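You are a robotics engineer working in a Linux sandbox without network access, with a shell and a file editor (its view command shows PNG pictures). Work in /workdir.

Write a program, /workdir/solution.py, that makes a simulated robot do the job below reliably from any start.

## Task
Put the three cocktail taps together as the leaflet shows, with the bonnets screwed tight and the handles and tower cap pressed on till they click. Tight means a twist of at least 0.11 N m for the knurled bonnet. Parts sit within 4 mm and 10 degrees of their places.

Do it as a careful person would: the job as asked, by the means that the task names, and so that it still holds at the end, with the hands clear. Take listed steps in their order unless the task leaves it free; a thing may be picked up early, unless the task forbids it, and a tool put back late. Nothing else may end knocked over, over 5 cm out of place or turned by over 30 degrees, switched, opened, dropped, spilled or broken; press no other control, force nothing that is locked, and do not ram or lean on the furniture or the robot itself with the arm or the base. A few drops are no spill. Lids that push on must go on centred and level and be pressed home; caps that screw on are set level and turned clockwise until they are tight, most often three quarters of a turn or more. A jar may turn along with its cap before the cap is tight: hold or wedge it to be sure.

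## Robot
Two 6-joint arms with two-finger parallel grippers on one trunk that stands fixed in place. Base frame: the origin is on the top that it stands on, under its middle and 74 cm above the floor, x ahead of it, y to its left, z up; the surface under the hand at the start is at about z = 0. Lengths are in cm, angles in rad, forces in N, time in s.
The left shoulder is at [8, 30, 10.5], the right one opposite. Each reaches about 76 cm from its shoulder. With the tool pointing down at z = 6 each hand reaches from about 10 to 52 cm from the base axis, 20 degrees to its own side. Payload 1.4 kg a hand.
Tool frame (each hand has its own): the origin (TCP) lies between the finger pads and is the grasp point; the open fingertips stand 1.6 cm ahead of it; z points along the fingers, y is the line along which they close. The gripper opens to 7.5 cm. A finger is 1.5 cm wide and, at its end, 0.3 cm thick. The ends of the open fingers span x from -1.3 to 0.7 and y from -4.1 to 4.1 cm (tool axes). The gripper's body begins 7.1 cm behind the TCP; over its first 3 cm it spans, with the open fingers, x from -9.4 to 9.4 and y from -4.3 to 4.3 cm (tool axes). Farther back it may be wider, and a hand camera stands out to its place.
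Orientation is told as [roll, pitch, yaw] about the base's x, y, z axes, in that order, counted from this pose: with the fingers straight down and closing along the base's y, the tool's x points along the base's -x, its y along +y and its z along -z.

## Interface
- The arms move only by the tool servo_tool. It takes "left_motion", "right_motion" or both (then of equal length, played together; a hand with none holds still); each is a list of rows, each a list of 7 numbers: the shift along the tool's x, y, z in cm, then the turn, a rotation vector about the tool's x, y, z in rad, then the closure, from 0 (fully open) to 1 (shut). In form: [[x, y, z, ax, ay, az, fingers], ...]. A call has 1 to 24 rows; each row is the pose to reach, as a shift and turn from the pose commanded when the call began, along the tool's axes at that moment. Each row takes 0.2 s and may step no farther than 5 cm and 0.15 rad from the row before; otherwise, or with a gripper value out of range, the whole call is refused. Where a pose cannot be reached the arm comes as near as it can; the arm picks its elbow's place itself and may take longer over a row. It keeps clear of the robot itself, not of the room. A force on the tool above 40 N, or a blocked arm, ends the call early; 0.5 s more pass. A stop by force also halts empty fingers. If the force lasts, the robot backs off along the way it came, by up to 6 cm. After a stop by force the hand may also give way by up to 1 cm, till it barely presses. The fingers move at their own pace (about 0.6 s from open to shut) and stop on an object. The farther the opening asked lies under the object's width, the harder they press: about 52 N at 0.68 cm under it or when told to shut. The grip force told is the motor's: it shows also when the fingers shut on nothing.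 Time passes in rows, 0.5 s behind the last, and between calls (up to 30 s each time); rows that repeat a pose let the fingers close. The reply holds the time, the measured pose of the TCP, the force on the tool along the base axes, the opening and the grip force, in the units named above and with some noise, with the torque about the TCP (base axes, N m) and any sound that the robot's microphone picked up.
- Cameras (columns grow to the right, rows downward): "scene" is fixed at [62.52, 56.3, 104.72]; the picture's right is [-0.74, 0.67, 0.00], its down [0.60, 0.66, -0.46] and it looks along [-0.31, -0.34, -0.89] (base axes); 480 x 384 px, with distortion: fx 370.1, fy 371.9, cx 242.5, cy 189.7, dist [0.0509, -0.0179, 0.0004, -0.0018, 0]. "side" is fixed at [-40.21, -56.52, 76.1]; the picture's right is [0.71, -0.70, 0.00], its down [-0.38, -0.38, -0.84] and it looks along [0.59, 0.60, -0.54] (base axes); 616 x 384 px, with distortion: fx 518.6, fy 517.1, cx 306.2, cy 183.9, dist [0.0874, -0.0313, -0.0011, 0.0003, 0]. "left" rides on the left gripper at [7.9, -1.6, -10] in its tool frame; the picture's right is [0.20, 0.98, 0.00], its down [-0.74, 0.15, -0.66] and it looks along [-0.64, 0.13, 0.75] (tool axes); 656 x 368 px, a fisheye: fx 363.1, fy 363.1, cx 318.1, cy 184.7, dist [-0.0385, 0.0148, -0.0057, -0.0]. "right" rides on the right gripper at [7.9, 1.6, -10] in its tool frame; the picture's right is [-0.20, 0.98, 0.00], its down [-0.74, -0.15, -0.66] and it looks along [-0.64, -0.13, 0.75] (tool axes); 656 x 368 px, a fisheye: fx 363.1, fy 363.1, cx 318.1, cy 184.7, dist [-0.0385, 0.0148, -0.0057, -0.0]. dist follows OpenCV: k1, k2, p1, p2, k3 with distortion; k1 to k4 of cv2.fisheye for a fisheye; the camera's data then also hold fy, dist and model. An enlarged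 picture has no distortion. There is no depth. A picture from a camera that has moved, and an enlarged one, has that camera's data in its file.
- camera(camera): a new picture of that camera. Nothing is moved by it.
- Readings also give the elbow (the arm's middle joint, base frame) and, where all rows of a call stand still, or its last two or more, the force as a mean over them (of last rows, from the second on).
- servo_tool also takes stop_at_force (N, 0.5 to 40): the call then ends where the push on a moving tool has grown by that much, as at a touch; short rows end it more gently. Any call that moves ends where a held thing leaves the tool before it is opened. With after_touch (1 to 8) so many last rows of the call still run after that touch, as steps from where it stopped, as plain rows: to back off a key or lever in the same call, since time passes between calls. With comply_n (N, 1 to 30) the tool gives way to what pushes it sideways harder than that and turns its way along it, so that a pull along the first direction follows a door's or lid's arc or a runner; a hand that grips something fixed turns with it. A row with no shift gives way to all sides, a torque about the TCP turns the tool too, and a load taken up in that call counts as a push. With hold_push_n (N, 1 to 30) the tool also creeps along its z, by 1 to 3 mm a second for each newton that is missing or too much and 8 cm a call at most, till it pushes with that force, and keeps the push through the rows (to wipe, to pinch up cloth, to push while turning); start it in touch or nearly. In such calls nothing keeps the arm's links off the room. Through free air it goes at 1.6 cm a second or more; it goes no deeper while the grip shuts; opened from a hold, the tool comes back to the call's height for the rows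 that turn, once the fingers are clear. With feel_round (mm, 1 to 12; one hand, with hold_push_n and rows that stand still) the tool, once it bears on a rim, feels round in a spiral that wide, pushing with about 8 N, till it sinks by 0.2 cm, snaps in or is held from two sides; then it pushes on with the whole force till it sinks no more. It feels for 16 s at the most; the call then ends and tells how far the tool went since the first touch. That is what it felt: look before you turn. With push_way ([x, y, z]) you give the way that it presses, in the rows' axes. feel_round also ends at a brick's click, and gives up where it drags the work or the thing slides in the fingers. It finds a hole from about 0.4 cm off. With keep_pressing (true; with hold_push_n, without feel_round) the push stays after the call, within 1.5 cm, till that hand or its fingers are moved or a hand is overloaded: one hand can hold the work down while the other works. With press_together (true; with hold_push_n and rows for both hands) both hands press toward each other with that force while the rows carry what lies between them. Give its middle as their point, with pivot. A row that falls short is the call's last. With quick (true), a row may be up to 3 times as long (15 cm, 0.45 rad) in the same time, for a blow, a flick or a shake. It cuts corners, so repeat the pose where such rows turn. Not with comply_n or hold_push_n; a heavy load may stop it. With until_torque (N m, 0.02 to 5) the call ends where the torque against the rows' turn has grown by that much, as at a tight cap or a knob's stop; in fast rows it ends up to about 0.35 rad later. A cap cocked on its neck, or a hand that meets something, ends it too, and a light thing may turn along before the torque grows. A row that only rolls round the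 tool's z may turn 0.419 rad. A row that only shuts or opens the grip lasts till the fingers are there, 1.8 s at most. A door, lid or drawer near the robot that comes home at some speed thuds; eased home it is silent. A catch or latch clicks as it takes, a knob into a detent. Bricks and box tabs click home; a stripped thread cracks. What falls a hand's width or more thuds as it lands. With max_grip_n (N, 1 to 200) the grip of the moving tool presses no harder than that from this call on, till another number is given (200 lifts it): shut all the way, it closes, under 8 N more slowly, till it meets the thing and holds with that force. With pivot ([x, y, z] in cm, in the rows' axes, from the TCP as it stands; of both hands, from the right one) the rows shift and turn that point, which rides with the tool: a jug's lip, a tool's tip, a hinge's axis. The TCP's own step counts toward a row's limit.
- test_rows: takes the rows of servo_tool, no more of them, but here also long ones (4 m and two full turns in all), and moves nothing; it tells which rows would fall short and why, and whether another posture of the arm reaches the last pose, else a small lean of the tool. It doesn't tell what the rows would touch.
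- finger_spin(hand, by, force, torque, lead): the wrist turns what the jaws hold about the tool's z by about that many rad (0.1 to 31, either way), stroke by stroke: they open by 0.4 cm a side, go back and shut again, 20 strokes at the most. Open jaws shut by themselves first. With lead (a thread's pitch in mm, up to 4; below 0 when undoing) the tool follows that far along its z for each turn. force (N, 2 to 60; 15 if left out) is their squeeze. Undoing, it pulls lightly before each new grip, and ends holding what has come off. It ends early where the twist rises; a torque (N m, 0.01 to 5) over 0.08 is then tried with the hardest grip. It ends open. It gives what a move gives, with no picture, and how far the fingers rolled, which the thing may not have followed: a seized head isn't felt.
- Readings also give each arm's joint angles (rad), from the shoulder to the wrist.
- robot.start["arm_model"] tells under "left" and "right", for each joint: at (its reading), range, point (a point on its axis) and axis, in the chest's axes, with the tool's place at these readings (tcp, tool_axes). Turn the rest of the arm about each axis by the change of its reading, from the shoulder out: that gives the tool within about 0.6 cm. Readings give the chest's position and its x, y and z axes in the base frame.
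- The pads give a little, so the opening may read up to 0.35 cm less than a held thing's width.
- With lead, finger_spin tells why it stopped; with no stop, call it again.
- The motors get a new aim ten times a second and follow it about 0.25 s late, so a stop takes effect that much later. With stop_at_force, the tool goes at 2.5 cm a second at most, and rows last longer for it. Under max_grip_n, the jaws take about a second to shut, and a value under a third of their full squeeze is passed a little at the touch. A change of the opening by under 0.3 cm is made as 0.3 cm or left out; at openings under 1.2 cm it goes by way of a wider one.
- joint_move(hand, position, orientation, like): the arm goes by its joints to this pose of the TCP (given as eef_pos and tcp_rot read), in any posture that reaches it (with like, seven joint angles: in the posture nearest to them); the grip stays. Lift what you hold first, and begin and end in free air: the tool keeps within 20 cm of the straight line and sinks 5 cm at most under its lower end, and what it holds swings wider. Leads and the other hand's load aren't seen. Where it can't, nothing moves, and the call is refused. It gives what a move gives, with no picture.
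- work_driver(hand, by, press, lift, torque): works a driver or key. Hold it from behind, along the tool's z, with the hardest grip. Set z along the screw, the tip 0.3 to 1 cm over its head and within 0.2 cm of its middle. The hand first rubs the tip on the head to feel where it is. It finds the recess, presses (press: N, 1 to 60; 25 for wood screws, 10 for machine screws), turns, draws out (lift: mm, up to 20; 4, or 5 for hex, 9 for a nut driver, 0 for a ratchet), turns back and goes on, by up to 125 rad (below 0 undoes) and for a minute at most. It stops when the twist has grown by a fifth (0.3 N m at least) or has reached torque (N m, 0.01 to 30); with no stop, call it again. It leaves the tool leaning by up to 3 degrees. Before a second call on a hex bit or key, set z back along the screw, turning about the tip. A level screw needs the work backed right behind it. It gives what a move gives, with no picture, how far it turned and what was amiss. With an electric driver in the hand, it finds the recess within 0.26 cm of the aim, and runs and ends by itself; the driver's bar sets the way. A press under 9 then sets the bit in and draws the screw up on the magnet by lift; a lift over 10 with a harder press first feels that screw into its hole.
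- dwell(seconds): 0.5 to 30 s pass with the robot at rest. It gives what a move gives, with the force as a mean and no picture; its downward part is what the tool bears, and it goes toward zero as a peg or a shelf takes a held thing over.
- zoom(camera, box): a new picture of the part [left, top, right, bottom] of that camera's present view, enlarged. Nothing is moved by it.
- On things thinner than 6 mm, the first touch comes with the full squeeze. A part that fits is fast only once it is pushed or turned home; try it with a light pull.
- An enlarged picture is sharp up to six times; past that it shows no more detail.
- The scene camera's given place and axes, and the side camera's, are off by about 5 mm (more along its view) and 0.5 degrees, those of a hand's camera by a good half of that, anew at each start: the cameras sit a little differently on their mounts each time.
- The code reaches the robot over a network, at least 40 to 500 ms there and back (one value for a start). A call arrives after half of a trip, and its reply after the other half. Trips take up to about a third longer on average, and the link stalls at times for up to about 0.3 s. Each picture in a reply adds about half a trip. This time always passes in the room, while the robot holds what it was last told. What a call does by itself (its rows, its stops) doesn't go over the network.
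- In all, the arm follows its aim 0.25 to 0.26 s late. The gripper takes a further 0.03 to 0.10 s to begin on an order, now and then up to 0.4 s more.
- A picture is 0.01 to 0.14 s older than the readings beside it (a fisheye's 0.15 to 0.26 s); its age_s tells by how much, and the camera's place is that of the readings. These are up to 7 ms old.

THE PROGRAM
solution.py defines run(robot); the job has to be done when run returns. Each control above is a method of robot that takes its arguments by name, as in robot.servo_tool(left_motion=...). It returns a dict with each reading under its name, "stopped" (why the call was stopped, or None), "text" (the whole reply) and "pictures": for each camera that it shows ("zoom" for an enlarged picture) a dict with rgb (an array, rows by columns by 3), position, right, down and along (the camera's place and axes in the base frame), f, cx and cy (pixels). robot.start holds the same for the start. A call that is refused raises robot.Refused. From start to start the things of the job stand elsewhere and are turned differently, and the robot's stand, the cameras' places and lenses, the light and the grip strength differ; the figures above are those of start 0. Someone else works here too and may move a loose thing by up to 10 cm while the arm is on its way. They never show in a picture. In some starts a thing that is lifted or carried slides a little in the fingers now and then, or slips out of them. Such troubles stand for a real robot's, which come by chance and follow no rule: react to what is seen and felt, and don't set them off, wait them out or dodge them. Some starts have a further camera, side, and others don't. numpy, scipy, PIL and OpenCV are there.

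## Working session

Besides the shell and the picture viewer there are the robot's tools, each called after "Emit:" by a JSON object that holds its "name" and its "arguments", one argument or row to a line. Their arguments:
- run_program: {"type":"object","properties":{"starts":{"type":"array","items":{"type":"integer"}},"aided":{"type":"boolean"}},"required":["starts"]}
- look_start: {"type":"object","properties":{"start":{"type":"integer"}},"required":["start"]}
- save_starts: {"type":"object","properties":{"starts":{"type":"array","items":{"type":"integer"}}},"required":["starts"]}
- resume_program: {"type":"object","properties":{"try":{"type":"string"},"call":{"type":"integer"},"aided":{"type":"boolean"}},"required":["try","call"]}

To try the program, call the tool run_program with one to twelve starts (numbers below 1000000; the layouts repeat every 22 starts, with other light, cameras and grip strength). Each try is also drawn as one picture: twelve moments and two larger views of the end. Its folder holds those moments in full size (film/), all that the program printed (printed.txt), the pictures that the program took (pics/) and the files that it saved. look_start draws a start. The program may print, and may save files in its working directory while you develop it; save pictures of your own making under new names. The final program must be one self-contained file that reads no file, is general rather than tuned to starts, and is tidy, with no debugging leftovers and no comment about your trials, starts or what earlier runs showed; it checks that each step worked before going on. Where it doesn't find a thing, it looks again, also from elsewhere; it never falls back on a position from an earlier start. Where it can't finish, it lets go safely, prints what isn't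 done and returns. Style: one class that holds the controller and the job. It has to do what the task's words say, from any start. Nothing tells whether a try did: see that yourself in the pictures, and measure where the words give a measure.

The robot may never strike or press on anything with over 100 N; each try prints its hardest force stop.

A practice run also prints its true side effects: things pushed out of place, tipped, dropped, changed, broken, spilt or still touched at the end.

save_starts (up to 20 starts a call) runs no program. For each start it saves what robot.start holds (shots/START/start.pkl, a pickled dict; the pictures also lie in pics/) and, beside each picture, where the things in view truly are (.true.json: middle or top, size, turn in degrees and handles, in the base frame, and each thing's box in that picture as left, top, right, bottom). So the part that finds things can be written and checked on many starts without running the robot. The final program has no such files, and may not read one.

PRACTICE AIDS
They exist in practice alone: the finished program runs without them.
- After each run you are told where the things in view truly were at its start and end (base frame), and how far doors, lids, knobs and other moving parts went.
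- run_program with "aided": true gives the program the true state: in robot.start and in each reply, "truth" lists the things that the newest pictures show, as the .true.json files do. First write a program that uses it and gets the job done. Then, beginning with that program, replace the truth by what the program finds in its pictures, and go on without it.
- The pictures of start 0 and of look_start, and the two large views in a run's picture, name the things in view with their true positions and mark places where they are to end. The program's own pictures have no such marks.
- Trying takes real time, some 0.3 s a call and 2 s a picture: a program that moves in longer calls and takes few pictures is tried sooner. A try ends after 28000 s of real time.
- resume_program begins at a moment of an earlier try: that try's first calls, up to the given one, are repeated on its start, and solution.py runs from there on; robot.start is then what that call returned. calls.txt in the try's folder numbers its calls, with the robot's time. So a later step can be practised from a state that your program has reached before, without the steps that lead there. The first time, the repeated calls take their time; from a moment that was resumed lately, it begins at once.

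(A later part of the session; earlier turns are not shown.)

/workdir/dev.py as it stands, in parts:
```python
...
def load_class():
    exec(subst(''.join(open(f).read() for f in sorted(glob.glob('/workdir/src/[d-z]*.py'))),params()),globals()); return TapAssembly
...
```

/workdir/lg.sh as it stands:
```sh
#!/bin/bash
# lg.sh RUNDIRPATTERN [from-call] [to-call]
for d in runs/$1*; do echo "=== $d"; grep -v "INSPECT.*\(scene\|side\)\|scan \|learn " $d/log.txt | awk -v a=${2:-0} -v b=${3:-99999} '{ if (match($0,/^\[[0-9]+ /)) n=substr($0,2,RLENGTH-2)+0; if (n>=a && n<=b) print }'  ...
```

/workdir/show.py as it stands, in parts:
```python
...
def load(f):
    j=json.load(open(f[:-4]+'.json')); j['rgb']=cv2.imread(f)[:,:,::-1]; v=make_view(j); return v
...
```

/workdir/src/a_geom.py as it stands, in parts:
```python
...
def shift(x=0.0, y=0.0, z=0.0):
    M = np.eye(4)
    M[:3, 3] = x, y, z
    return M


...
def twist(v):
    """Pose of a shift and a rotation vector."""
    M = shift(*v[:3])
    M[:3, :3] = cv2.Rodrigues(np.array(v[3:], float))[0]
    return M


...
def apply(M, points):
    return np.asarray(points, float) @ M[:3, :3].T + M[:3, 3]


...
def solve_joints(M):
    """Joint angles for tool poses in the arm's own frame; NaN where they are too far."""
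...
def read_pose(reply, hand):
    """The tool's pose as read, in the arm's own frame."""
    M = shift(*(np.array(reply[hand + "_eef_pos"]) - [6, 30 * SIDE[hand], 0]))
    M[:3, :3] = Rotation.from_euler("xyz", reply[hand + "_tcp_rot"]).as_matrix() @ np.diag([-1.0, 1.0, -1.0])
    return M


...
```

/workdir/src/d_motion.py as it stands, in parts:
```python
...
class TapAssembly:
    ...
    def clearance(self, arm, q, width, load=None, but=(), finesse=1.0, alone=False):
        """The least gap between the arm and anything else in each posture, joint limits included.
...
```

Emit:
{"name": "run_program", "arguments": {
  "starts": [47,67,79,68],
  "aided": true
}}

```text
start 47: the program ran to its end; ended at 2862 s after 1266 calls; force stops 0; side effects: none; picture: runs/036_start47/film.png
truly, at the start (base frame, cm): drip tray middle [24.0, 41.8, 1.1], turned -101.0 degrees; drip grate middle [40.0, 42.8, 1.6], turned -82.0 degrees; negroni badge middle [36.8, -23.3, 4.7], turned -95.0 degrees; valve lever middle [32.2, -15.9, 2.8], turned -95.0 degrees; nylon bush middle [15.0, 5.7, 0.5], turned -51.0 degrees; spritz badge middle [36.2, -30.3, 4.7], turned -95.0 degrees; valve lever middle [31.6, -22.9, 2.8], turned -95.0 degrees; nylon bush middle [21.3, -16.3, 0.5], turned -80.0 degrees; mojito badge middle [37.4, -16.3, 4.7], turned -95.0 degrees; valve lever middle [31.1, -29.9, 2.8], turned -95.0 degrees; nylon bush middle [24.8, -28.6, 0.5], turned -57.0 degrees; tower cap middle [48.0, 25.4, 1.5], turned -95.0 degrees; knurled bonnet middle [34.0, -9.0, 1.1], turned -98.0 degrees; tap handle middle [42.6, -16.8, 5.5], turned -95.0 degrees; knurled bonnet middle [14.7, -14.8, 1.1], turned -55.0 degrees; tap handle middle [42.0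, -23.7, 5.5], turned -95.0 degrees
truly, at the end (base frame, cm): drip tray middle [27.2, 10.5, 1.7], turned 90.0 degrees; drip grate middle [27.3, 10.5, 2.6], turned -90.0 degrees; negroni badge middle [34.5, 18.3, 21.9], turned -91.0 degrees; valve lever middle [29.3, 18.3, 20.1], turned -76.0 degrees; nylon bush middle [29.3, 10.5, 19.9], turned -69.0 degrees; spritz badge middle [34.5, 10.5, 21.9], turned -89.0 degrees; valve lever middle [29.3, 10.5, 20.1], turned -48.0 degrees; nylon bush middle [29.3, 18.3, 19.9], turned -50.0 degrees; mojito badge middle [34.5, 2.7, 21.9], turned -89.0 degrees; valve lever middle [29.3, 2.7, 20.1], turned -40.0 degrees; nylon bush middle [29.3, 2.7, 19.9], turned 40.0 degrees; tower cap middle [39.3, 10.5, 20.5], turned -115.0 degrees; knurled bonnet middle [29.3, 2.7, 19.7], turned -86.0 degrees; tap handle middle [29.3, 18.3, 25.0], turned -90.0 degrees; knurled bonnet middle [29.3, 18.3, 19.7], turned -20.0 degrees; tap handle middle [29.3, 2.7, 25.0], turned -49.0 degrees
204 the tray does not settle in its place
464 the orange does not go in
524 the orange does not go in
598 the orange does not go in
687 the green does not go in
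1049 the bonnet did not come up
LEFT []
calls 1266 real 3001

start 67: the program ran to its end; ended at 2742 s after 1249 calls; force stops 0; side effects: none; picture: runs/036_start67/film.png
truly, at the start (base frame, cm): drip tray middle [25.0, 42.5, 1.1], turned -92.0 degrees; drip grate middle [43.2, 40.5, 1.6], turned -103.0 degrees; negroni badge middle [37.9, -17.5, 4.7], turned -88.0 degrees; valve lever middle [32.5, -10.7, 2.8], turned -88.0 degrees; nylon bush middle [13.6, 2.5, 0.5], turned -62.0 degrees; spritz badge middle [38.2, -24.5, 4.7], turned -88.0 degrees; valve lever middle [32.8, -17.7, 2.8], turned -88.0 degrees; nylon bush middle [21.4, -7.7, 0.5], turned -73.0 degrees; mojito badge middle [37.7, -10.5, 4.7], turned -88.0 degrees; valve lever middle [33.0, -24.7, 2.8], turned -88.0 degrees; nylon bush middle [25.6, -16.0, 0.5], turned -88.0 degrees; tower cap middle [49.5, 19.2, 1.5], turned -125.0 degrees; knurled bonnet middle [16.0, -5.1, 1.1], turned -55.0 degrees; tap handle middle [42.9, -10.4, 5.5], turned -88.0 degrees; tap handle middle [43.1, -17.4, 5.5], turned -88.0 degrees; knurled bonnet middle [19.7, -34.9, 1.1], turned -71.0 degrees
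truly, at the end (base frame, cm): drip tray middle [27.4, 10.5, 1.7], turned -90.0 degrees; drip grate middle [27.5, 10.5, 2.6], turned -90.0 degrees; negroni badge middle [34.5, 18.3, 21.9], turned -91.0 degrees; valve lever middle [29.3, 18.3, 20.1], turned -76.0 degrees; nylon bush middle [29.3, 10.5, 19.9], turned -96.0 degrees; spritz badge middle [34.5, 10.5, 21.9], turned -90.0 degrees; nylon bush middle [29.3, 18.3, 19.9], turned -62.0 degrees; mojito badge middle [34.5, 2.7, 21.9], turned -89.0 degrees; valve lever middle [29.3, 2.7, 20.1], turned -39.0 degrees; nylon bush middle [29.3, 2.7, 19.9], turned -50.0 degrees; tower cap middle [39.3, 10.5, 20.5], turned -121.0 degrees; knurled bonnet middle [29.3, 10.5, 19.7], turned -85.0 degrees; tap handle middle [29.3, 18.3, 25.0], turned -109.0 degrees; knurled bonnet middle [29.3, 18.3, 19.7], turned -72.0 degrees; tap handle middle [29.3, 2.7, 25.0], turned -50.0 degrees; knurled bonnet middle [29.3, 2.7, 19.7], turned -75.0 degrees
201 the cap slipped out of the fingers
306 the red does not go in
451 the bonnet is not where it was
667 the bush is not where it was
687 the bush slipped out of the fingers
776 the fingers closed on 0.0 cm, not on 1.9 cm
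819 the bonnet is not where it was
980 the bonnet is not where it was
1202 a pose is out of the right arm's reach
1202 a pose is out of the right arm's reach
LEFT []
calls 1249 real 2911

start 79: the program ran to its end; ended at 316 s after 126 calls; force stops 0; side effects: none; picture: runs/036_start79/film.png
truly, at the start (base frame, cm): drip tray middle [23.0, 32.5, 1.1], turned -103.0 degrees; drip grate middle [36.9, 29.2, 1.6], turned -93.0 degrees; negroni badge middle [45.3, -27.9, 4.7], turned -67.0 degrees; valve lever middle [37.7, -23.6, 2.8], turned -67.0 degrees; nylon bush middle [15.2, -13.1, 0.5], turned -80.0 degrees; spritz badge middle [48.0, -34.4, 4.7], turned -67.0 degrees; valve lever middle [40.5, -30.0, 2.8], turned -67.0 degrees; nylon bush middle [22.8, -31.3, 0.5], turned -107.0 degrees; mojito badge middle [42.5, -21.5, 4.7], turned -67.0 degrees; valve lever middle [43.3, -36.4, 2.8], turned -67.0 degrees; nylon bush middle [26.5, -37.2, 0.5], turned -66.0 degrees; tower cap middle [47.0, 20.5, 1.5], turned -90.0 degrees; knurled bonnet middle [10.5, -14.5, 1.1], turned -123.0 degrees; tap handle middle [47.3, -19.5, 5.5], turned -67.0 degrees; knurled bonnet middle [16.4, -30.7, 1.1], turned -56.0 degrees; tap handle middle [50.0, -25.9, 5.5], turned -67.0 degrees
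truly, at the end (base frame, cm): drip tray middle [23.0, 32.5, 1.1], turned -103.0 degrees; drip grate middle [36.9, 29.2, 1.6], turned -93.0 degrees; negroni badge middle [45.3, -27.9, 4.7], turned -67.0 degrees; valve lever middle [37.7, -23.6, 2.8], turned -67.0 degrees; nylon bush middle [15.2, -13.1, 0.5], turned -80.0 degrees; spritz badge middle [48.0, -34.4, 4.7], turned -67.0 degrees; valve lever middle [40.5, -30.0, 2.8], turned -67.0 degrees; nylon bush middle [22.8, -31.3, 0.5], turned -107.0 degrees; mojito badge middle [42.5, -21.5, 4.7], turned -67.0 degrees; valve lever middle [43.3, -36.4, 2.8], turned -67.0 degrees; nylon bush middle [26.5, -37.2, 0.5], turned -66.0 degrees; tower cap middle [47.0, 20.5, 1.5], turned -90.0 degrees; knurled bonnet middle [10.5, -14.5, 1.1], turned -123.0 degrees; tap handle middle [47.3, -19.5, 5.5], turned -67.0 degrees; knurled bonnet middle [16.4, -30.7, 1.1], turned -56.0 degrees; tap handle middle [50.0, -25.9, 5.5], turned -67.0 degrees
125 no arm can carry the tray to its place
125 no arm can carry the tray to its place
125 no arm can carry the tray to its place
125 no arm can carry the tray to its place
125 no arm can carry the tray to its place
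125 no arm can carry the tray to its place
125 no arm can carry the tray to its place
125 no arm can carry the tray to its place
125 no arm can carry the tray to its place
125 no arm can carry the tray to its place
125 no arm can carry the tray to its place
125 no arm can carry the tray to its place
125 the tray could not be mounted
LEFT ['tray', 'grate', 'cap', 'red', 'orange', 'green', 'lever', 'bush', 'bonnet', 'handle', 'lever', 'lever', 'bush', 'bush', 'bonnet', 'bonnet', 'handle', 'handle']
calls 126 real 345

start 68: the program ran to its end; ended at 2491 s after 1152 calls; force stops 1, the hardest at 56 N; side effects: none; picture: runs/036_start68/film.png
truly, at the start (base frame, cm): drip tray middle [21.2, 13.6, 1.1], turned -124.0 degrees; drip grate middle [38.3, 21.1, 1.6], turned -93.0 degrees; negroni badge middle [44.9, -36.9, 4.7], turned -90.0 degrees; valve lever middle [39.7, -29.9, 2.8], turned -90.0 degrees; nylon bush middle [25.0, -28.4, 0.5], turned -82.0 degrees; spritz badge middle [44.8, -43.9, 4.7], turned -90.0 degrees; valve lever middle [39.7, -36.9, 2.8], turned -90.0 degrees; nylon bush middle [18.2, -28.8, 0.5], turned -85.0 degrees; mojito badge middle [44.9, -29.9, 4.7], turned -90.0 degrees; valve lever middle [39.6, -43.9, 2.8], turned -90.0 degrees; nylon bush middle [34.0, -49.8, 0.5], turned -83.0 degrees; tower cap middle [48.3, 13.6, 1.5], turned -68.0 degrees; knurled bonnet middle [29.6, -27.4, 1.1], turned -70.0 degrees; tap handle middle [50.1, -29.9, 5.5], turned -90.0 degrees; knurled bonnet middle [16.2, -41.3, 1.1], turned -92.0 degrees; tap handle middle [50.1, -36.9, 5.5], turned -90.0 degrees
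truly, at the end (base frame, cm): drip tray middle [27.4, -9.4, 1.7], turned -90.0 degrees; drip grate middle [27.5, -9.5, 2.6], turned -90.0 degrees; negroni badge middle [34.5, -1.7, 21.9], turned 90.0 degrees; valve lever middle [29.3, -17.3, 20.1], turned -61.0 degrees; nylon bush middle [29.3, -17.3, 19.9], turned -25.0 degrees; spritz badge middle [34.5, -9.5, 21.9], turned 89.0 degrees; valve lever middle [29.3, -9.5, 20.1], turned -32.0 degrees; nylon bush middle [29.3, -9.5, 19.9], turned 26.0 degrees; mojito badge middle [34.5, -17.3, 21.9], turned -89.0 degrees; valve lever middle [29.3, -1.7, 20.1], turned -31.0 degrees; nylon bush middle [29.3, -1.7, 19.9], turned 9.0 degrees; tower cap middle [39.3, -9.5, 20.5], turned -98.0 degrees; knurled bonnet middle [29.3, -9.5, 19.7], turned -50.0 degrees; tap handle middle [29.3, -1.7, 25.0], turned -40.0 degrees; knurled bonnet middle [29.3, -17.3, 19.7], turned 59.0 degrees; tap handle middle [29.3, -9.5, 25.0], turned -41.0 degrees
242 a pose is out of the right arm's reach
242 a pose is out of the right arm's reach
248 the right arm stopped on its way: stopped in row 12 (right hand): the force on the tool passed its limit at 56 N (the readings are from after the stop); the commanded pose is now the measured one
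355 the orange does not go in
422 the orange does not go in
501 the orange does not go in
557 the orange does not go in
LEFT []
calls 1152 real 2680
```

```bash
cd /workdir; W=200 ./lg.sh 036_start68 195 330
```

```text
=== runs/036_start68
[196 438s] measure_grip match 0.71 335 moved mm [0.5 -1.2 -0.5] deg [1.3 1. 0. ]
[198 441s] sight_place match 0.75 273 moved mm [-1.6 1.1 -0.2] deg [-0. -0.3 0.1]
[198 441s] CROSS cap left hand [38.99 -9.83 21.86] z [0.42 -0.5 ] true [39.2, -9.5, 21.8] [20.3, 23.3] -98.0 0
[201 446s] approach off mm [0.4 -0.2 0.4] deg [-0.2 -0.2 -0.1] F [2.7, -2.6, 1.3] T [0.01, 0.04, -0.04] w 5.26 56.9
[202 448s] low off mm [0.4 -0.5 4. ] deg [-0.3 -0.4 0. ] F [1.3, -2.5, 4.7] T [0.13, 0.1, -0.01] w 5.26 57.2
[202 448s] true [39.3, -9.5, 20.6] [19.0, 22.2] -98.0 2
[203 448s] measure_grip match 0.73 263 moved mm [-0.9 1.1 0.1] deg [0.8 0.5 0.1]
[203 448s] release off mm [-0.5 0.6 1.2] deg [0.6 0.1 0.1] F [1.3, -2.5, 4.7] T [0.13, 0.1, -0.01] w 5.26 57.2
[203 448s] true [39.3, -9.5, 20.6] [19.0, 22.2] -98.0 2
[206 452s] sight_place match 0.74 232 moved mm [0.4 -0.2 -0.1] deg [0.1 -0.1 0.2]
[207 452s] sight_on_tower match 0.81 172 moved mm [-0.6 0.4 3. ] deg [0.2 0.4 -0. ]
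[207 452s] SEEN cap True [-0.07 0.04 19.3 ] [0. 0.5 -50. ] tilt 0.47 true [39.3, -9.5, 20.6] [19.1, 22.0] -98.0 0
[207 452s] prod right [0.33 0.19 22.93] z [0.56 0.32 -0.77]
[211 464s] sight_place match 0.74 141 moved mm [-0.3 0.4 -2.3] deg [0.3 0.3 0.2]
[214 470s] approach off mm [0.8 0.1 0.8] deg [0.1 -0.2 0. ] F [1.7, 0.9, 2.7] T [-0.03, 0.0, 0.02] w 0.0 43.9
[215 472s] push [-0.5 -0.28 23.64] [0.56 0.32 -0.77] [-0.9, 0.2, 4.2] true [39.3, -9.5, 20.6] [19.1, 22.0] -98.0 0
[216 473s] push [-0.48 -0.38 23.46] [0.55 0.32 -0.77] [-2.3, -0.5, 10.1] true [39.3, -9.5, 20.6] [19.1, 22.0] -98.0 1
[217 474s] > {} ['heard: snap']
[217 474s] push [-0.7 -0.33 23.23] [0.55 0.32 -0.77] [-0.6, -0.2, 15.7] true [39.3, -9.5, 20.5] [19.0, 21.9] -98.0 0
[218 476s] push [-0.41 -0.19 23.83] [0.56 0.33 -0.76] [0.6, 1.3, -0.2] true [39.3, -9.5, 20.5] [19.0, 21.9] -98.0 0
[219 478s] pressed true [39.3, -9.5, 20.5] [19.0, 21.9] -98.0 0
[219 478s] checkpoint done cap 479
[219 478s] STEP red [-4.79 7.8 18.6 ]
[219 478s] fetch red right tilt 45.0 w 5.0 [0. 0. 0.]
[222 485s] INSPECT red right sure match 0.83 paint 1.0 share 0.83 n 194 at [5.56 -27.53 1.41] -0.04 tilt 0.04
[225 491s] approach off mm [-0.5 -0.2 -0.5] deg [-0.2 -0.2 -0.1] F [0.4, 0.0, 0.5] T [0.01, 0.03, 0.03] w 6.29 0.0
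[227 495s] lifted off mm [0. 0. 0.] deg [0. -0. -0.] F [-0.1, -0.4, -3.0] T [-0.01, -0.06, 0.0] w 4.85 34.6
[227 495s] carry red 72 83 top 24.84 tilt 2.65 cpu 1.4
[229 501s] measure_grip match 0.84 225 moved mm [1. -0.2 -0.8] deg [-0. -1.6 -1. ]
[231 504s] sight_place match 0.71 280 moved mm [-1.5 0.6 -2. ] deg [-0.1 -0.2 -0.3]
[231 504s] CROSS red right hand [34.43 -2.23 24.14] z [0.69 -0. ] true [34.7, -1.9, 24.2] [20.9, 27.5] -89.0 2
[236 512s] approach off mm [0.4 0.2 1.2] deg [0.2 -0. -0. ] F [0.8, 0.6, 1.1] T [0.03, 0.01, 0.0] w 4.85 34.4
[237 514s] low off mm [0.4 -0.2 2.1] deg [0.3 -0.3 -0.1] F [0.6, 2.5, 4.8] T [-0.03, 0.08, 0.0] w 4.85 34.1
[237 514s] true [34.6, -1.8, 21.9] [18.6, 25.2] -89.0 2
[238 514s] measure_grip match 0.82 195 moved mm [-0.5 2.2 0.1] deg [9.1 2.1 0.7]
[239 514s] measure_grip match 0.75 229 moved mm [-0.1 5.9 1.3] deg [26.2 0.6 -0.6]
[241 519s] measure_grip match 0.74 228 moved mm [-0.2 4.6 0.7] deg [19.8 0.8 -0.4]
[242 519s] measure_grip match 0.74 226 moved mm [0. 2.9 0.3] deg [12.8 0.3 -0.8]
[242 519s] SETBACK a pose is out of the right arm's reach true [34.5, -1.8, 23.9] [20.7, 27.2] -89.0 2
[242 519s] checkpoint setback 528
[242 519s] SETBACK a pose is out of the right arm's reach true [34.5, -1.8, 23.9] [20.7, 27.2] -89.0 2
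[242 519s] checkpoint setback 528
[242 519s] carry red 75 100 top 23.08 tilt 67.55 cpu 3.4
[245 535s] low off mm [0.1 -0.6 -0.2] deg [-0.2 0.2 0. ] F [0.6, -1.8, 1.9] T [-0.02, 0.0, -0.05] w 4.85 34.4
[245 535s] true [23.4, 12.2, 3.5] [0.0, 7.1] 0.0 68
[245 535s] release off mm [0.1 -0.6 -3.2] deg [-0.2 0.2 0. ] F [0.6, -1.8, 1.9] T [-0.02, 0.0, -0.05] w 4.85 34.4
[245 535s] true [23.4, 12.2, 3.5] [0.0, 7.1] 0.0 68
[248 545s] > {} ['stopped in row 12 (right hand): the force on the tool passed its limit at 56 N (the readings are from after the stop); the commanded pose is now the measured one']
[248 545s] SETBACK the right arm stopped on its way: stopped in row 12 (right hand): the force on the tool passed its limit at 56 N (the readings are from after the stop); the commanded pose is now th
[248 545s] checkpoint setback 556
[251 556s] SCAN 251 left red 3
[252 556s] INSPECT red left sure match 0.82 paint 1.0 share 1.0 n 294 at [-12.12 20.39 0.57] -155.75 tilt 89.66
[254 574s] INSPECT red left sure match 0.8 paint 1.0 share 1.0 n 291 at [-12.1 20.22 0.49] -155.57 tilt 89.74
[254 574s] fetch red right tilt 72.77 w 5.0 [0. 0. 0.]
[259 593s] INSPECT red right sure match 0.82 paint 0.93 share 0.91 n 191 at [-12.24 20.06 -0.24] -154.92 tilt 86.0
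[262 600s] approach off mm [0.3 -0.6 0.5] deg [-0. -0.1 -0. ] F [0.2, -0.1, 0.9] T [0.0, -0.03, 0.0] w 6.66 0.0
[264 605s] lifted off mm [0. 0. 0.] deg [0. -0. -0.] F [-1.0, 0.0, -1.9] T [-0.01, -0.02, -0.02] w 4.83 38.0
[264 605s] carry red 61 82 top 24.99 tilt 98.61 cpu 2.5
[267 616s] measure_grip match 0.81 307 moved mm [0.9 0.8 -0.2] deg [0.2 1.7 1.3]
[269 620s] sight_place match 0.71 385 moved mm [-2.9 1.8 -0.8] deg [-0.1 -0.2 -0. ]
[269 620s] CROSS red right hand [34.51 -2.03 24.1 ] z [0.95 0.16] true [34.7, -1.7, 24.1] [20.8, 27.4] 90.0 3
[272 624s] approach off mm [0.4 0.3 -0.2] deg [0.3 0.2 -0.3] F [-0.1, -1.5, -1.9] T [0.01, -0.03, 0.01] w 4.83 37.9
[273 627s] low off mm [3.4 3.4 14.8] deg [3.4 -1.6 -0.4] F [-1.2, 0.2, 5.3] T [-0.07, 0.01, 0.0] w 4.83 38.0
[273 627s] true [34.7, -1.2, 23.2] [19.8, 26.6] 89.0 4
[275 634s] low off mm [2.7 1.5 12.9] deg [2.9 -1.7 -0.9] F [-0.7, -0.5, 10.7] T [0.02, -0.1, -0.08] w 4.83 37.4
[275 634s] true [34.6, -1.4, 23.2] [19.8, 26.6] 90.0 5
[276 634s] measure_grip match 0.82 264 moved mm [-1. -0. 0.2] deg [0.7 3.8 1.5]
[278 638s] measure_grip match 0.84 263 moved mm [-0.1 0. 0. ] deg [0. 0.1 -0.6]
[280 641s] sight_place match 0.75 354 moved mm [-1.5 0.6 -0.5] deg [-0.3 -0.3 -0.1]
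[280 641s] CROSS red right hand [33.87 -2.05 23.22] z [0.96 0.15] true [34.1, -1.6, 23.3] [19.9, 26.6] 91.0 3
[285 648s] approach off mm [0.1 -0.9 -0.9] deg [-0. 0.3 -0. ] F [-0.1, -1.4, -1.6] T [0.01, -0.06, -0.02] w 4.83 38.0
[286 651s] low off mm [-0.1 0.2 2.6] deg [0.1 -0.1 -0.3] F [-1.6, -1.6, 3.1] T [-0.08, 0.05, 0.06] w 4.83 37.9
[286 651s] true [34.5, -1.6, 21.9] [18.6, 25.1] 90.0 1
[287 651s] measure_grip match 0.84 225 moved mm [-0.1 0.1 0. ] deg [4.8 -0.1 0.1]
[287 651s] release off mm [1.3 0.3 -0.5] deg [4.9 -0.2 -0.1] F [-1.6, -1.6, 3.1] T [-0.08, 0.05, 0.06] w 4.83 37.9
[287 651s] true [34.5, -1.6, 21.9] [18.6, 25.1] 90.0 1
[290 655s] sight_place match 0.73 405 moved mm [2.1 -1.1 0.7] deg [0.3 -0.3 -0.1]
[291 655s] sight_on_tower match 0.84 164 moved mm [-0.2 0.9 -0.3] deg [0.3 -0.5 -0.4]
[291 655s] SEEN red True [-4.79 7.9 18.57] [0.3 -0.5 -0.4] tilt 0.53 true [34.5, -1.7, 21.9] [18.6, 25.1] 90.0 0
[291 655s] checkpoint done red 696
[291 655s] STEP orange [-4.79 0. 18.6 ]
[291 655s] fetch orange right tilt 35.0 w 5.0 [0. 0. 0.]
[294 664s] INSPECT orange right sure match 0.83 paint 1.0 share 0.83 n 194 at [5.61 -34.56 1.31] -0.03 tilt 0.32
[297 671s] approach off mm [0.2 -0. 0.2] deg [-0. -0.1 0.1] F [0.8, 0.6, 1.5] T [0.03, 0.02, 0.01] w 6.34 0.1
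[299 676s] lifted off mm [0. 0. 0.] deg [0. 0. -0.] F [-0.2, 0.2, -1.1] T [-0.04, -0.02, -0.02] w 4.83 34.4
[299 676s] carry orange 61 75 top 23.04 tilt 5.89 cpu 4.3
[301 684s] measure_grip match 0.79 275 moved mm [-0.2 -0.3 -0.1] deg [-1.1 -1.4 -1. ]
[303 688s] sight_place match 0.78 390 moved mm [-0.6 0.3 -1.5] deg [-0.1 -0.2 -0.2]
[303 688s] CROSS orange right hand [34.42 -9.85 24.19] z [0.56 0.02] true [34.8, -9.6, 24.2] [20.9, 27.5] -90.0 1
[306 693s] approach off mm [0.2 -0.2 0.5] deg [0.1 0. 0.1] F [1.7, 1.3, 1.5] T [-0.02, 0.02, -0.04] w 4.83 34.3
[307 696s] low off mm [-0.3 0.3 3. ] deg [0.2 -0.1 0.3] F [0.0, 0.1, 7.1] T [-0.06, 0.05, -0.02] w 4.83 34.1
[307 696s] true [34.6, -9.5, 21.9] [18.6, 25.1] -89.0 1
[308 696s] measure_grip match 0.71 227 moved mm [1.2 5.1 0.6] deg [23.1 3.6 -2.2]
[309 696s] measure_grip match 0.65 245 moved mm [0.8 5.7 1.1] deg [23. 1.4 -1.4]
[311 700s] measure_grip match 0.67 252 moved mm [-0.8 -5.9 1.2] deg [-23.9 -0.9 1.4]
[312 700s] measure_grip match 0.78 263 moved mm [-0.2 -5.2 0.9] deg [-21.7 -0.6 0.9]
[314 704s] sight_place match 0.78 397 moved mm [-0.8 0.9 -0. ] deg [-0. -0. 0.2]
[314 704s] CROSS orange right hand [34.25 -9.99 23.88] z [0.59 0.03] true [34.5, -9.7, 23.9] [20.6, 27.2] -88.0 1
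[316 708s] approach off mm [0.2 -0.2 0.4] deg [-0.3 -0.1 -0. ] F [-0.3, 0.8, -1.5] T [-0.03, 0.03, 0.0] w 4.83 33.9
[317 710s] > {'stop_at_force': 10} ['stopped in row 5 (right hand): FORCE']
[317 710s] low off mm [2.8 0.1 16.8] deg [0.4 -1. -0. ] F [-2.7, -0.8, -1.8] T [-0.03, -0.04, -0.01] w 4.83 34.1
[317 710s] true [34.8, -9.4, 23.3] [20.0, 26.5] -87.0 2
[319 717s] > {'stop_at_force': 10} ['stopped in row 4 (right hand): FORCE']
[319 717s] low off mm [4.2 1. 16.7] deg [0.9 -2.1 -0.2] F [-2.2, -2.2, -0.6] T [-0.01, -0.02, -0.03] w 4.83 34.4
[319 717s] true [34.9, -9.3, 23.3] [20.0, 26.5] -87.0 3
[320 717s] measure_grip match 0.81 223 moved mm [-0.2 -0.2 -0.1] deg [-0.5 1.7 -0.4]
[322 720s] measure_grip match 0.79 263 moved mm [0.2 0. 0.1] deg [-0.1 -1.3 0.2]
[324 722s] sight_place match 0.77 407 moved mm [0.4 -1.2 0.2] deg [0. 0.1 -0.2]
[324 722s] CROSS orange right hand [34.12 -9.79 23.91] z [0.59 0.06] true [34.3, -9.5, 23.9] [20.7, 27.2] -86.0 1
[326 726s] approach off mm [-0.1 0.2 0.5] deg [0. 0. 0.] F [1.8, 1.5, 1.3] T [-0.02, 0.04, -0.02] w 4.83 33.7
[327 729s] > {'stop_at_force': 10} ['stopped in row 10 (right hand): FORCE']
[327 729s] low off mm [1.2 0. 8.9] deg [1. -1.1 -0.7] F [-2.5, -2.4, -2.6] T [0.02, -0.04, -0.05] w 4.83 34.2
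[327 729s] true [34.4, -9.5, 22.5] [19.1, 25.8] -88.0 2
[329 736s] low off mm [1.6 0.3 3.2] deg [0.6 -0.7 -0.5] F [1.5, 1.7, 5.6] T [-0.05, 0.14, -0.12] w 4.83 34.1
[329 736s] true [34.4, -9.5, 21.9] [18.6, 25.2] -88.0 1
[330 736s] measure_grip match 0.77 193 moved mm [-0.2 2.2 0.4] deg [8.7 0.3 0.2]
```

```bash
cd /workdir; cat > cl.py <<'E'
import sys
from dev import *
L=pickle.load(open('/workdir/runs/'+sys.argv[1]+'/log.pkl','rb'))
for n,name,kw,r in L['log']:
    if int(sys.argv[2])<=n<=int(sys.argv[3]) and 't' in r:
        h='left' if 'left_motion' in kw else 'right'
        print(n,name,h,len(kw.get(h+'_motion',[])),{k:v for k,v in kw.items() if 'motion' not in k},round(r['t']),r[h+'_eef_pos'],r[h+'_tcp_rot'],'F',r[h+'_wrist_force'],'w',r[h+'_width'],'q',solve_joints(read_pose(r,h)).round(2),(r['stopped'] or '')[:60])
E
python3 cl.py 036_start68 242 250; python3 - <<'E'
from dev import *
T=load_class(); d=T.__new__(T); vars(d).update(pickle.load(open('/workdir/runs/036_start68/state_248.pkl','rb')))
for t in d.things: print(t.kind,apply(inv(d.stand),t.pose[:3,3]).round(1),t.lost,end='; ')
L=pickle.load(open('/workdir/runs/036_start68/log.pkl','rb'))
e=[e for e in L['log'] if e[0]==248][0]; p=[e for e in L['log'] if e[0]==247][0]
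A=read_pose(p[3],'right'); arm=d.arms[1]
for row in e[2]['right_motion']:
    q=solve_joints(A@twist(row[:6])); print(q.round(2),(shift(6,-30)@A@twist(row[:6]))[:3,3].round(1),d.clearance(arm,q[None],arm.width).round(1))
E
```

```text
243 servo_tool right 24 {} 531 [23.39, 11.9, 6.67] [-1.281, -0.33, 2.323] F [1.2, 1.8, -0.6] w 4.85 q [ 1.45  0.35  2.15 -0.61  0.58 -1.04] 
244 servo_tool right 2 {} 532 [23.4, 11.89, 6.66] [-1.279, -0.33, 2.323] F [0.7, 0.9, 0.3] w 4.85 q [ 1.45  0.35  2.15 -0.6   0.57 -1.04] 
245 servo_tool right 13 {'stop_at_force': 10} 535 [23.36, 12.03, 3.49] [-1.286, -0.332, 2.334] F [0.6, -1.8, 1.9] w 4.85 q [ 1.45  0.48  2.17 -0.76  0.57 -1.05] 
246 servo_tool right 2 {} 537 [23.46, 12.09, 4.05] [-1.311, -0.335, 2.339] F [-0.9, 0.0, 3.6] w 6.34 q [ 1.45  0.48  2.17 -0.79  0.57 -1.06] 
247 servo_tool right 6 {} 538 [21.36, 10.13, 6.25] [-1.296, -0.337, 2.351] F [0.4, 1.9, -1.6] w 6.35 q [ 1.5   0.32  2.26 -0.69  0.6  -1.04] 
248 servo_tool right 24 {} 545 [35.84, 3.74, 19.4] [-1.077, -0.963, 1.911] F [-0.7, 0.9, 1.2] w 6.35 q [ 0.97 -0.11  1.97 -0.01  0.2  -0.49] stopped in row 12 (right hand): the force on the tool passed
249 servo_tool right 24 {} 553 [23.35, -36.6, 25.44] [-0.017, -0.675, -0.37] F [0.9, 0.4, -2.6] w 6.35 q [-0.34 -0.62  1.56  1.53  0.04  0.03] 
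250 servo_tool left 14 {} 556 [21.3, 16.91, 16.25] [-0.4, 0.417, 0.986] F [0.2, 1.0, 0.5] w 7.46 q [-0.06 -0.51  1.99  1.48  0.54 -1.19] 
tower [39.  -9.8  0. ] False; leaflet [55.4 22.6  0. ] False; rack [ 44.6 -37.3   0. ] False; grate [26.9 -9.8  1.1] False; tray [26.9 -9.7  0.6] False; cap [39.  -9.8 19. ] False; bush [ 33.7 -50.2   0. ] False; bonnet [ 15.9 -41.8   0. ] False; bush [ 24.6 -28.8   0. ] False; bush [ 17.8 -29.2   0. ] False; bonnet [ 28.2 -38.5   0. ] False; bonnet [ 29.3 -27.8   0. ] False; green [ 44.6 -30.3   1.4] False; handle [ 49.8 -30.3   1.4] False; lever [ 39.4 -30.3   0.5] False; red [22. 12.  0.] True; handle [ 49.8 -37.3   1.4] False; lever [ 39.4 -37.3   0.5] False; orange [ 44.6 -44.3   1.4] False; handle [ 49.8 -44.3   1.4] False; lever [ 39.4 -44.3   0.5] False; [ 1.45  0.29  2.23 -0.68  0.63 -1.02] [23.6 10.   8.1] [0.3]
[ 1.39  0.25  2.19 -0.54  0.56 -0.96] [25.5  9.6  8.2] [2.3]
[ 1.32  0.22  2.17 -0.49  0.56 -0.94] [28.1  8.3  9. ] [2.7]
[ 1.25  0.18  2.16 -0.42  0.53 -0.91] [30.2  7.1  9.4] [1.8]
[ 1.2   0.14  2.12 -0.32  0.52 -0.84] [31.8  6.2 10.5] [1.]
[ 1.15  0.09  2.09 -0.28  0.5  -0.8 ] [33.5  5.2 12.7] [0.1]
[ 1.12  0.04  2.08 -0.27  0.48 -0.83] [34.7  4.6 15.3] [-0.6]
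[ 1.09 -0.01  2.06 -0.27  0.47 -0.88] [35.7  3.9 18. ] [-0.5]
[ 1.04 -0.05  2.02 -0.21  0.42 -0.87] [37.   3.2 20.5] [-1.6]
[ 0.99 -0.1   1.97 -0.15  0.38 -0.86] [38.1  2.2 23. ] [-0.8]
[ 0.94 -0.14  1.93 -0.09  0.33 -0.85] [39.   1.  25.5] [-1.]
[ 0.9  -0.19  1.88 -0.03  0.28 -0.84] [39.7 -0.4 28.1] [0.8]
[ 0.83 -0.21  1.86  0.05  0.26 -0.8 ] [40.8 -2.6 28.6] [1.5]
[ 0.76 -0.23  1.84  0.14  0.25 -0.76] [41.9 -5.3 28.2] [1.8]
[ 0.7  -0.25  1.82  0.22  0.23 -0.71] [42.7 -8.  27.8] [1.9]
[ 0.62 -0.27  1.81  0.31  0.22 -0.66] [ 43.2 -11.   27.3] [2.]
[ 0.55 -0.3   1.79  0.4   0.21 -0.61] [ 43.4 -14.   26.9] [2.]
[ 0.48 -0.32  1.77  0.49  0.19 -0.56] [ 43.3 -16.9  26.5] [3.3]
[ 0.4  -0.34  1.75  0.58  0.18 -0.51] [ 42.8 -19.8  26.2] [5.5]
[ 0.33 -0.36  1.73  0.68  0.17 -0.46] [ 42.1 -22.6  25.8] [7.2]
[ 0.26 -0.38  1.72  0.77  0.15 -0.41] [ 41.  -25.2  25.5] [5.5]
[ 0.18 -0.4   1.7   0.86  0.14 -0.36] [ 39.7 -27.6  25.2] [5.9]
[ 0.12 -0.42  1.68  0.94  0.13 -0.31] [ 38.2 -29.7  25. ] [6.9]
[ 0.04 -0.44  1.66  1.03  0.11 -0.26] [ 36.4 -31.7  24.7] [6.7]
```

```bash
cd /workdir; W=190 ./lg.sh 036_start47 40 235 | grep -v "sight_place\|sight_long match\|approach off"; W=190 ./lg.sh 036_start47 1025 1075
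```

```text
=== runs/036_start47
[46 91s] checkpoint ready 110
[46 91s] STEP tray [-12.1 0. 0.6]
[46 91s] fetch tray left tilt 10.0 w 0.35 [-1. -0. -0.]
[50 102s] INSPECT tray left sure match 0.75 paint 0.0 share 0.82 n 211 at [-15.62 31.58 -0.12] 169.02 tilt 0.52
[58 117s] lifted off mm [0. 0. 0.] deg [0. -0. -0.] F [1.2, 0.2, -3.5] T [0.01, -0.1, -0.03] w 0.25 59.2
[58 117s] carry tray 72 126 top 24.3 tilt 27.42 cpu 36.9
[65 164s] > {'stop_at_force': 8} ['stopped in row 4 (left hand): FORCE']
[65 164s] low off mm [0.9 1.1 1.8] deg [0.3 -0.1 0. ] F [0.8, -1.1, 1.8] T [0.14, -0.02, 0.04] w 0.25 59.1
[65 164s] true [23.7, 10.8, 2.4] [1.3, 3.5] 90.0 0
[65 164s] release off mm [0.9 1.1 -0.7] deg [0.3 -0.1 0. ] F [0.8, -1.1, 1.8] T [0.14, -0.02, 0.04] w 0.25 59.1
[65 164s] true [23.7, 10.8, 2.4] [1.3, 3.5] 90.0 0
[71 175s] SEEN tray [-14.72 0.31 1.08] up [-1.17 0.54] yaw -1.67 true [24.4, 10.7, 2.4] [1.3, 3.5] 89.0 0
[71 175s] nudge [2.54 -0.14 0.2 ]
[71 175s] prod right [-20.24 0.97 2.5 ] z [0.41 0.42 -0.81]
[82 211s] nudged [2.54 -0.07 0.05] -0.0
[86 217s] SEEN tray [-12.17 0.04 0.88] up [4.26 0.04] yaw -1.93 true [27.1, 10.6, 2.1] [0.6, 3.5] 88.0 4
[86 217s] nudge [0.37 -0. 0.24]
[86 217s] prod right [-17.67 -2.29 2.73] z [0.41 0.42 -0.81]
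[95 241s] nudged [0.4 -0.01 -0.03] 1.4
[99 249s] SEEN tray [-12.33 0.34 0.97] up [1.05 -0.05] yaw 0.05 true [27.4, 10.5, 1.7] [0.6, 2.8] 90.0 0
[99 249s] nudge [0.31 -0.35 -0.01]
[99 249s] prod left [-11.94 13.46 2.4 ] z [0.38 -0.36 -0.85]
[109 280s] nudged [0. -0.35 -0. ] 0.0
[113 287s] SEEN tray [-12.42 0.42 1.21] up [0.81 -0.1 ] yaw 0.08 true [27.4, 10.4, 1.7] [0.6, 2.8] 90.0 0
[113 287s] nudge [0.38 -0.44 -0.01]
[113 287s] prod left [-12.04 13.53 2.65] z [0.38 -0.36 -0.85]
[122 312s] nudged [0. -0.44 -0. ] -0.0
[126 320s] SEEN tray [-12.35 0.29 1.04] up [1.3 -0.24] yaw 0.21 true [27.4, 10.4, 1.7] [0.6, 2.8] 90.0 0
[126 320s] nudge [0.34 -0.34 -0.03]
[126 320s] prod right [-17.82 0.76 2.65] z [0.41 0.42 -0.81]
[138 359s] nudged [0.34 0. -0.01] -0.0
[142 365s] SEEN tray [-11.6 -1.38 0.17] up [-0.91 0.41] yaw -0.31 true [27.4, 10.4, 1.7] [0.6, 2.8] 90.0 0
[142 365s] nudge [-0.58 1.46 0.04]
[142 365s] prod right [-11.09 -14.23 1.67] z [0.15 0.5 -0.85]
[151 391s] nudged [0.01 1.46 -0.01] -0.0
[155 397s] SEEN tray [-12.12 -0.04 0.61] up [-5.46 -0.1 ] yaw 0.05 true [27.4, 10.4, 1.7] [0.6, 2.8] 90.0 0
[155 397s] nudge [-0.28 0.02 -0.01]
[155 397s] prod right [-14.66 -4.03 1.53] z [0.43 0.25 -0.87]
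[165 432s] nudged [-0.24 -0. -0.02] -0.85
[169 439s] SEEN tray [-12.47 -0.6 0.92] up [0.62 -0.27] yaw 0.24 true [27.2, 10.4, 1.7] [0.6, 2.8] 90.0 0
[169 439s] nudge [0.42 0.55 -0.03]
[169 439s] prod right [-11.91 -13.61 2.37] z [0.42 0.41 -0.81]
[178 463s] nudged [-0. 0.55 0. ] -0.0
[182 469s] SEEN tray [-12.34 -0.18 0.79] up [0.45 1.09] yaw -0.72 true [27.2, 10.4, 1.7] [0.6, 2.8] 90.0 0
[182 469s] nudge [0.27 0.4 0.09]
[182 469s] prod right [-11.99 -13.15 2.52] z [0.42 0.41 -0.81]
[191 493s] nudged [0. 0.4 -0.01] -0.0
[195 502s] SEEN tray [-12.45 0.5 0.86] up [-0.31 0.53] yaw -0.29 true [27.2, 10.6, 1.7] [0.6, 2.8] 90.0 0
[195 502s] nudge [0.33 -0.4 0.03]
[195 502s] prod left [-11.8 13.37 2.16] z [0.15 -0.5 -0.85]
[204 527s] nudged [-0. -0.4 0. ] -0.0
[204 527s] SETBACK the tray does not settle in its place true [27.2, 10.6, 1.7] [0.6, 2.8] 90.0 0
[204 527s] checkpoint setback 549
[208 533s] SEEN tray [-12.29 0.25 0.7 ] up [-0.71 -0.36] yaw 0.44 true [27.2, 10.6, 1.7] [0.6, 2.8] 90.0 0
[208 533s] nudge [0.14 -0.33 -0.05]
[208 533s] prod left [-12.02 13.37 2.2 ] z [0.38 -0.36 -0.85]
[217 558s] nudged [0. -0.33 -0. ] 0.0
[221 565s] SEEN tray [-12.06 0.01 0.64] up [-0.49 -0.03] yaw 0.05 true [27.2, 10.5, 1.7] [0.6, 2.8] 90.0 0
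[221 565s] checkpoint done tray 590
[221 565s] STEP grate [-12.1 0. 1. ]
[221 565s] fetch grate left tilt 40.0 w 1.05 [-0. -1. -0.]
[224 575s] INSPECT grate left sure match 0.82 paint 0.78 share 0.85 n 807 at [0.33 32.69 -0.01] 8.41 tilt 0.4
[229 586s] lifted off mm [0. 0. 0.] deg [-0. -0. -0.] F [-0.2, 1.0, -2.5] T [-0.09, -0.03, -0.02] w 1.04 58.9
[229 586s] carry grate 68 168 top 12.44 tilt 3.33 cpu 30.0
=== runs/036_start47
[1027 2327s] stroke 13 (np.int64(12), False) [0.12, -0.16, 0.16] true [29.3, 2.7, 19.7] [18.6, 20.8] -72.0 0
[1031 2337s] > {'hold_push_n': 3, 'until_torque': 0.15} ['stopped in row 4 (right hand): the torque grew by the amount asked; the commanded pose is now the measured one']
[1032 2339s] stroke 13 (np.int64(2), True) [0.01, 0.03, 0.33] true [29.3, 2.7, 19.7] [18.6, 20.8] -86.0 0
[1036 2346s] > {'hold_push_n': 3, 'until_torque': 0.15} ['stopped in row 3 (right hand): the torque grew by the amount asked; the commanded pose is now the measured one']
[1037 2348s] stroke 13 (np.int64(0), True) [-0.11, 0.09, 0.21] true [29.3, 2.7, 19.7] [18.6, 20.8] -86.0 0
[1041 2354s] sight_place match 0.75 1093 moved mm [0.7 -0.1 -0.5] deg [-0.1 0. -0.1]
[1042 2354s] sight_on_tower match 0.67 220 moved mm [-0. 0.9 -0. ] deg [0.8 -0. -0. ]
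[1042 2354s] SEEN bonnet True [-10.03 -7.69 18.6 ] [0.8 -0. -0. ] tilt 0.81 true [29.3, 2.7, 19.7] [18.6, 20.8] -86.0 0
[1042 2354s] checkpoint done bonnet 2529
[1042 2354s] STEP bonnet [-10.03 0. 19.1 ]
[1042 2354s] fetch bonnet right tilt 30.0 w 2.9 [0. 0. 0.]
[1044 2365s] INSPECT bonnet right sure match 0.64 paint 1.0 share 0.99 n 293 at [-28.18 -32.41 0.21] 0.0 tilt 0.14
[1047 2371s] approach off mm [-0.4 0.5 -0.7] deg [-0.1 0. 0.1] F [-1.8, -0.1, -0.4] T [-0.02, 0.01, 0.01] w 5.08 0.0
[1049 2375s] > {'stop_at_force': 22} ["right hand out of reach, approached as far as the arm can: row 5 (row 5: the arm would meet the robot's body; short by 0.7 cm and 0.0 rad)"]
[1049 2375s] SETBACK the bonnet did not come up true [29.3, 2.7, 19.7] [18.6, 20.8] -86.0 0
[1049 2375s] checkpoint setback 2544
[1054 2384s] SCAN 1054 right bonnet 3
[1055 2384s] INSPECT bonnet right sure match 0.6 paint 1.0 share 1.0 n 354 at [-27.56 -31.5 0.17] -0.01 tilt 1.71
[1057 2395s] INSPECT bonnet right sure match 0.56 paint 1.0 share 1.0 n 383 at [-27.39 -31.37 -0.02] -0.01 tilt 1.67
[1057 2395s] fetch bonnet right tilt 30.0 w 2.9 [0. 0. 0.]
[1060 2402s] INSPECT bonnet right sure match 0.62 paint 1.0 share 1.0 n 302 at [-27.67 -31.44 0.23] 9.98 tilt 0.48
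[1063 2409s] approach off mm [-0.3 -0.2 0.4] deg [0.1 0.2 -0.3] F [0.3, 1.1, 1.9] T [0.0, 0.03, -0.01] w 5.11 0.1
[1065 2414s] lifted off mm [0. 0. 0.] deg [-0. -0. -0.] F [0.0, 0.1, -1.5] T [0.0, -0.06, -0.02] w 2.81 35.3
[1065 2414s] carry bonnet 47 47 top 5.1 tilt 1.01 cpu 0.0
[1067 2417s] measure_grip match 0.6 413 moved mm [0.1 -0.7 0.3] deg [-2.2 1.1 0.7]
[1070 2424s] approach off mm [0.3 0.2 0.2] deg [0.2 -0.1 0.3] F [1.3, -0.5, 2.4] T [-0.05, -0.09, -0.01] w 2.81 35.2
[1071 2425s] low off mm [-4. 2. 4.5] deg [0.7 1. -0.1] F [1.3, -0.6, 6.5] T [-0.14, -0.11, 0.03] w 2.81 35.4
[1071 2425s] true [29.3, 2.7, 19.7] [18.6, 20.8] -86.0 0
[1071 2425s] release off mm [-4. 2. 2.] deg [0.7 1. -0.1] F [1.3, -0.6, 6.5] T [-0.14, -0.11, 0.03] w 2.81 35.4
[1071 2425s] true [29.3, 2.7, 19.7] [18.6, 20.8] -86.0 0
[1073 2429s] fetch bonnet right tilt 40.0 w 2.9 [0. 0. 0.]
[1075 2435s] INSPECT bonnet right sure match 0.7 paint 1.0 share 1.0 n 300 at [-18.23 -45.85 0.16] -80.0 tilt 0.61
```

```bash
cd /workdir; W=190 ./lg.sh 036_start47 66 222 | grep "sight_place\|sight_long match" | grep -B1 sight_long | grep -v "^--"; python3 show.py r036_start47 c4 w480 98 99 112 113 141 142 154 155 168 169 220 221
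```

```text
[70 175s] sight_place match 0.82 223 moved mm [-1. -0.2 0.1] deg [0.1 0.2 0.2]
[71 175s] sight_long match 0.84 264 moved mm [10.5 3.3 4.8] deg [-0.5 -1.2 -1.7]
[85 217s] sight_place match 0.82 453 moved mm [0.8 -0.1 0.4] deg [0.2 -0.2 -0.1]
[86 217s] sight_long match 0.85 280 moved mm [1.2 -2. 2.8] deg [-0. 4.3 -0.3]
[98 249s] sight_place match 0.82 437 moved mm [3. -0.1 -0.2] deg [0.1 0.2 -0.1]
[99 249s] sight_long match 0.86 279 moved mm [-5.3 3.2 3.7] deg [0.1 1.1 0.6]
[112 287s] sight_place match 0.83 338 moved mm [1.1 -0.4 -0.8] deg [-0.1 0.3 -0.1]
[113 287s] sight_long match 0.85 285 moved mm [-0.7 4.2 6.1] deg [0.1 0.8 0. ]
[125 320s] sight_place match 0.82 342 moved mm [1. -0.7 -0.3] deg [-0.1 0.3 -0.1]
[126 320s] sight_long match 0.85 290 moved mm [1.1 3. 4.4] deg [0.2 1.3 0.1]
[141 365s] sight_place match 0.82 508 moved mm [2.3 1.3 -0.1] deg [0.3 0.1 -0. ]
[142 365s] sight_long match 0.83 210 moved mm [3.8 -16.6 -4.3] deg [-0.4 -0.9 -0.5]
[154 397s] sight_place match 0.79 459 moved mm [0.5 0. 0.1] deg [0. -0.1 -0. ]
[155 397s] sight_long match 0.83 200 moved mm [-6.7 -1.2 0.1] deg [0.1 -5.5 0.4]
[168 439s] sight_place match 0.83 332 moved mm [0.2 0.8 -0. ] deg [0.1 -0.2 0.1]
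[169 439s] sight_long match 0.85 275 moved mm [-1. -5.7 3.2] deg [0.3 0.6 1. ]
[181 469s] sight_place match 0.84 295 moved mm [-0. 0.9 -0.1] deg [0.2 -0.1 0.1]
[182 469s] sight_long match 0.84 278 moved mm [1.4 -0.9 1.9] deg [-1.1 0.4 -1. ]
[194 502s] sight_place match 0.83 324 moved mm [1.5 0.2 -0.7] deg [0. 0.3 -0. ]
[195 502s] sight_long match 0.84 286 moved mm [-1.2 3. 2.6] deg [-0.5 -0.3 0.4]
[207 533s] sight_place match 0.82 411 moved mm [0.6 -0.9 -0.7] deg [0. 0.2 -0.2]
[208 533s] sight_long match 0.85 296 moved mm [1.4 1.4 1. ] deg [0.4 -0.7 0.7]
[220 565s] sight_place match 0.83 323 moved mm [-0.8 -0.1 -0.1] deg [-0.1 -0.1 -0. ]
[221 565s] sight_long match 0.85 274 moved mm [2.2 0.8 0.4] deg [0. -0.5 -0.4]
```

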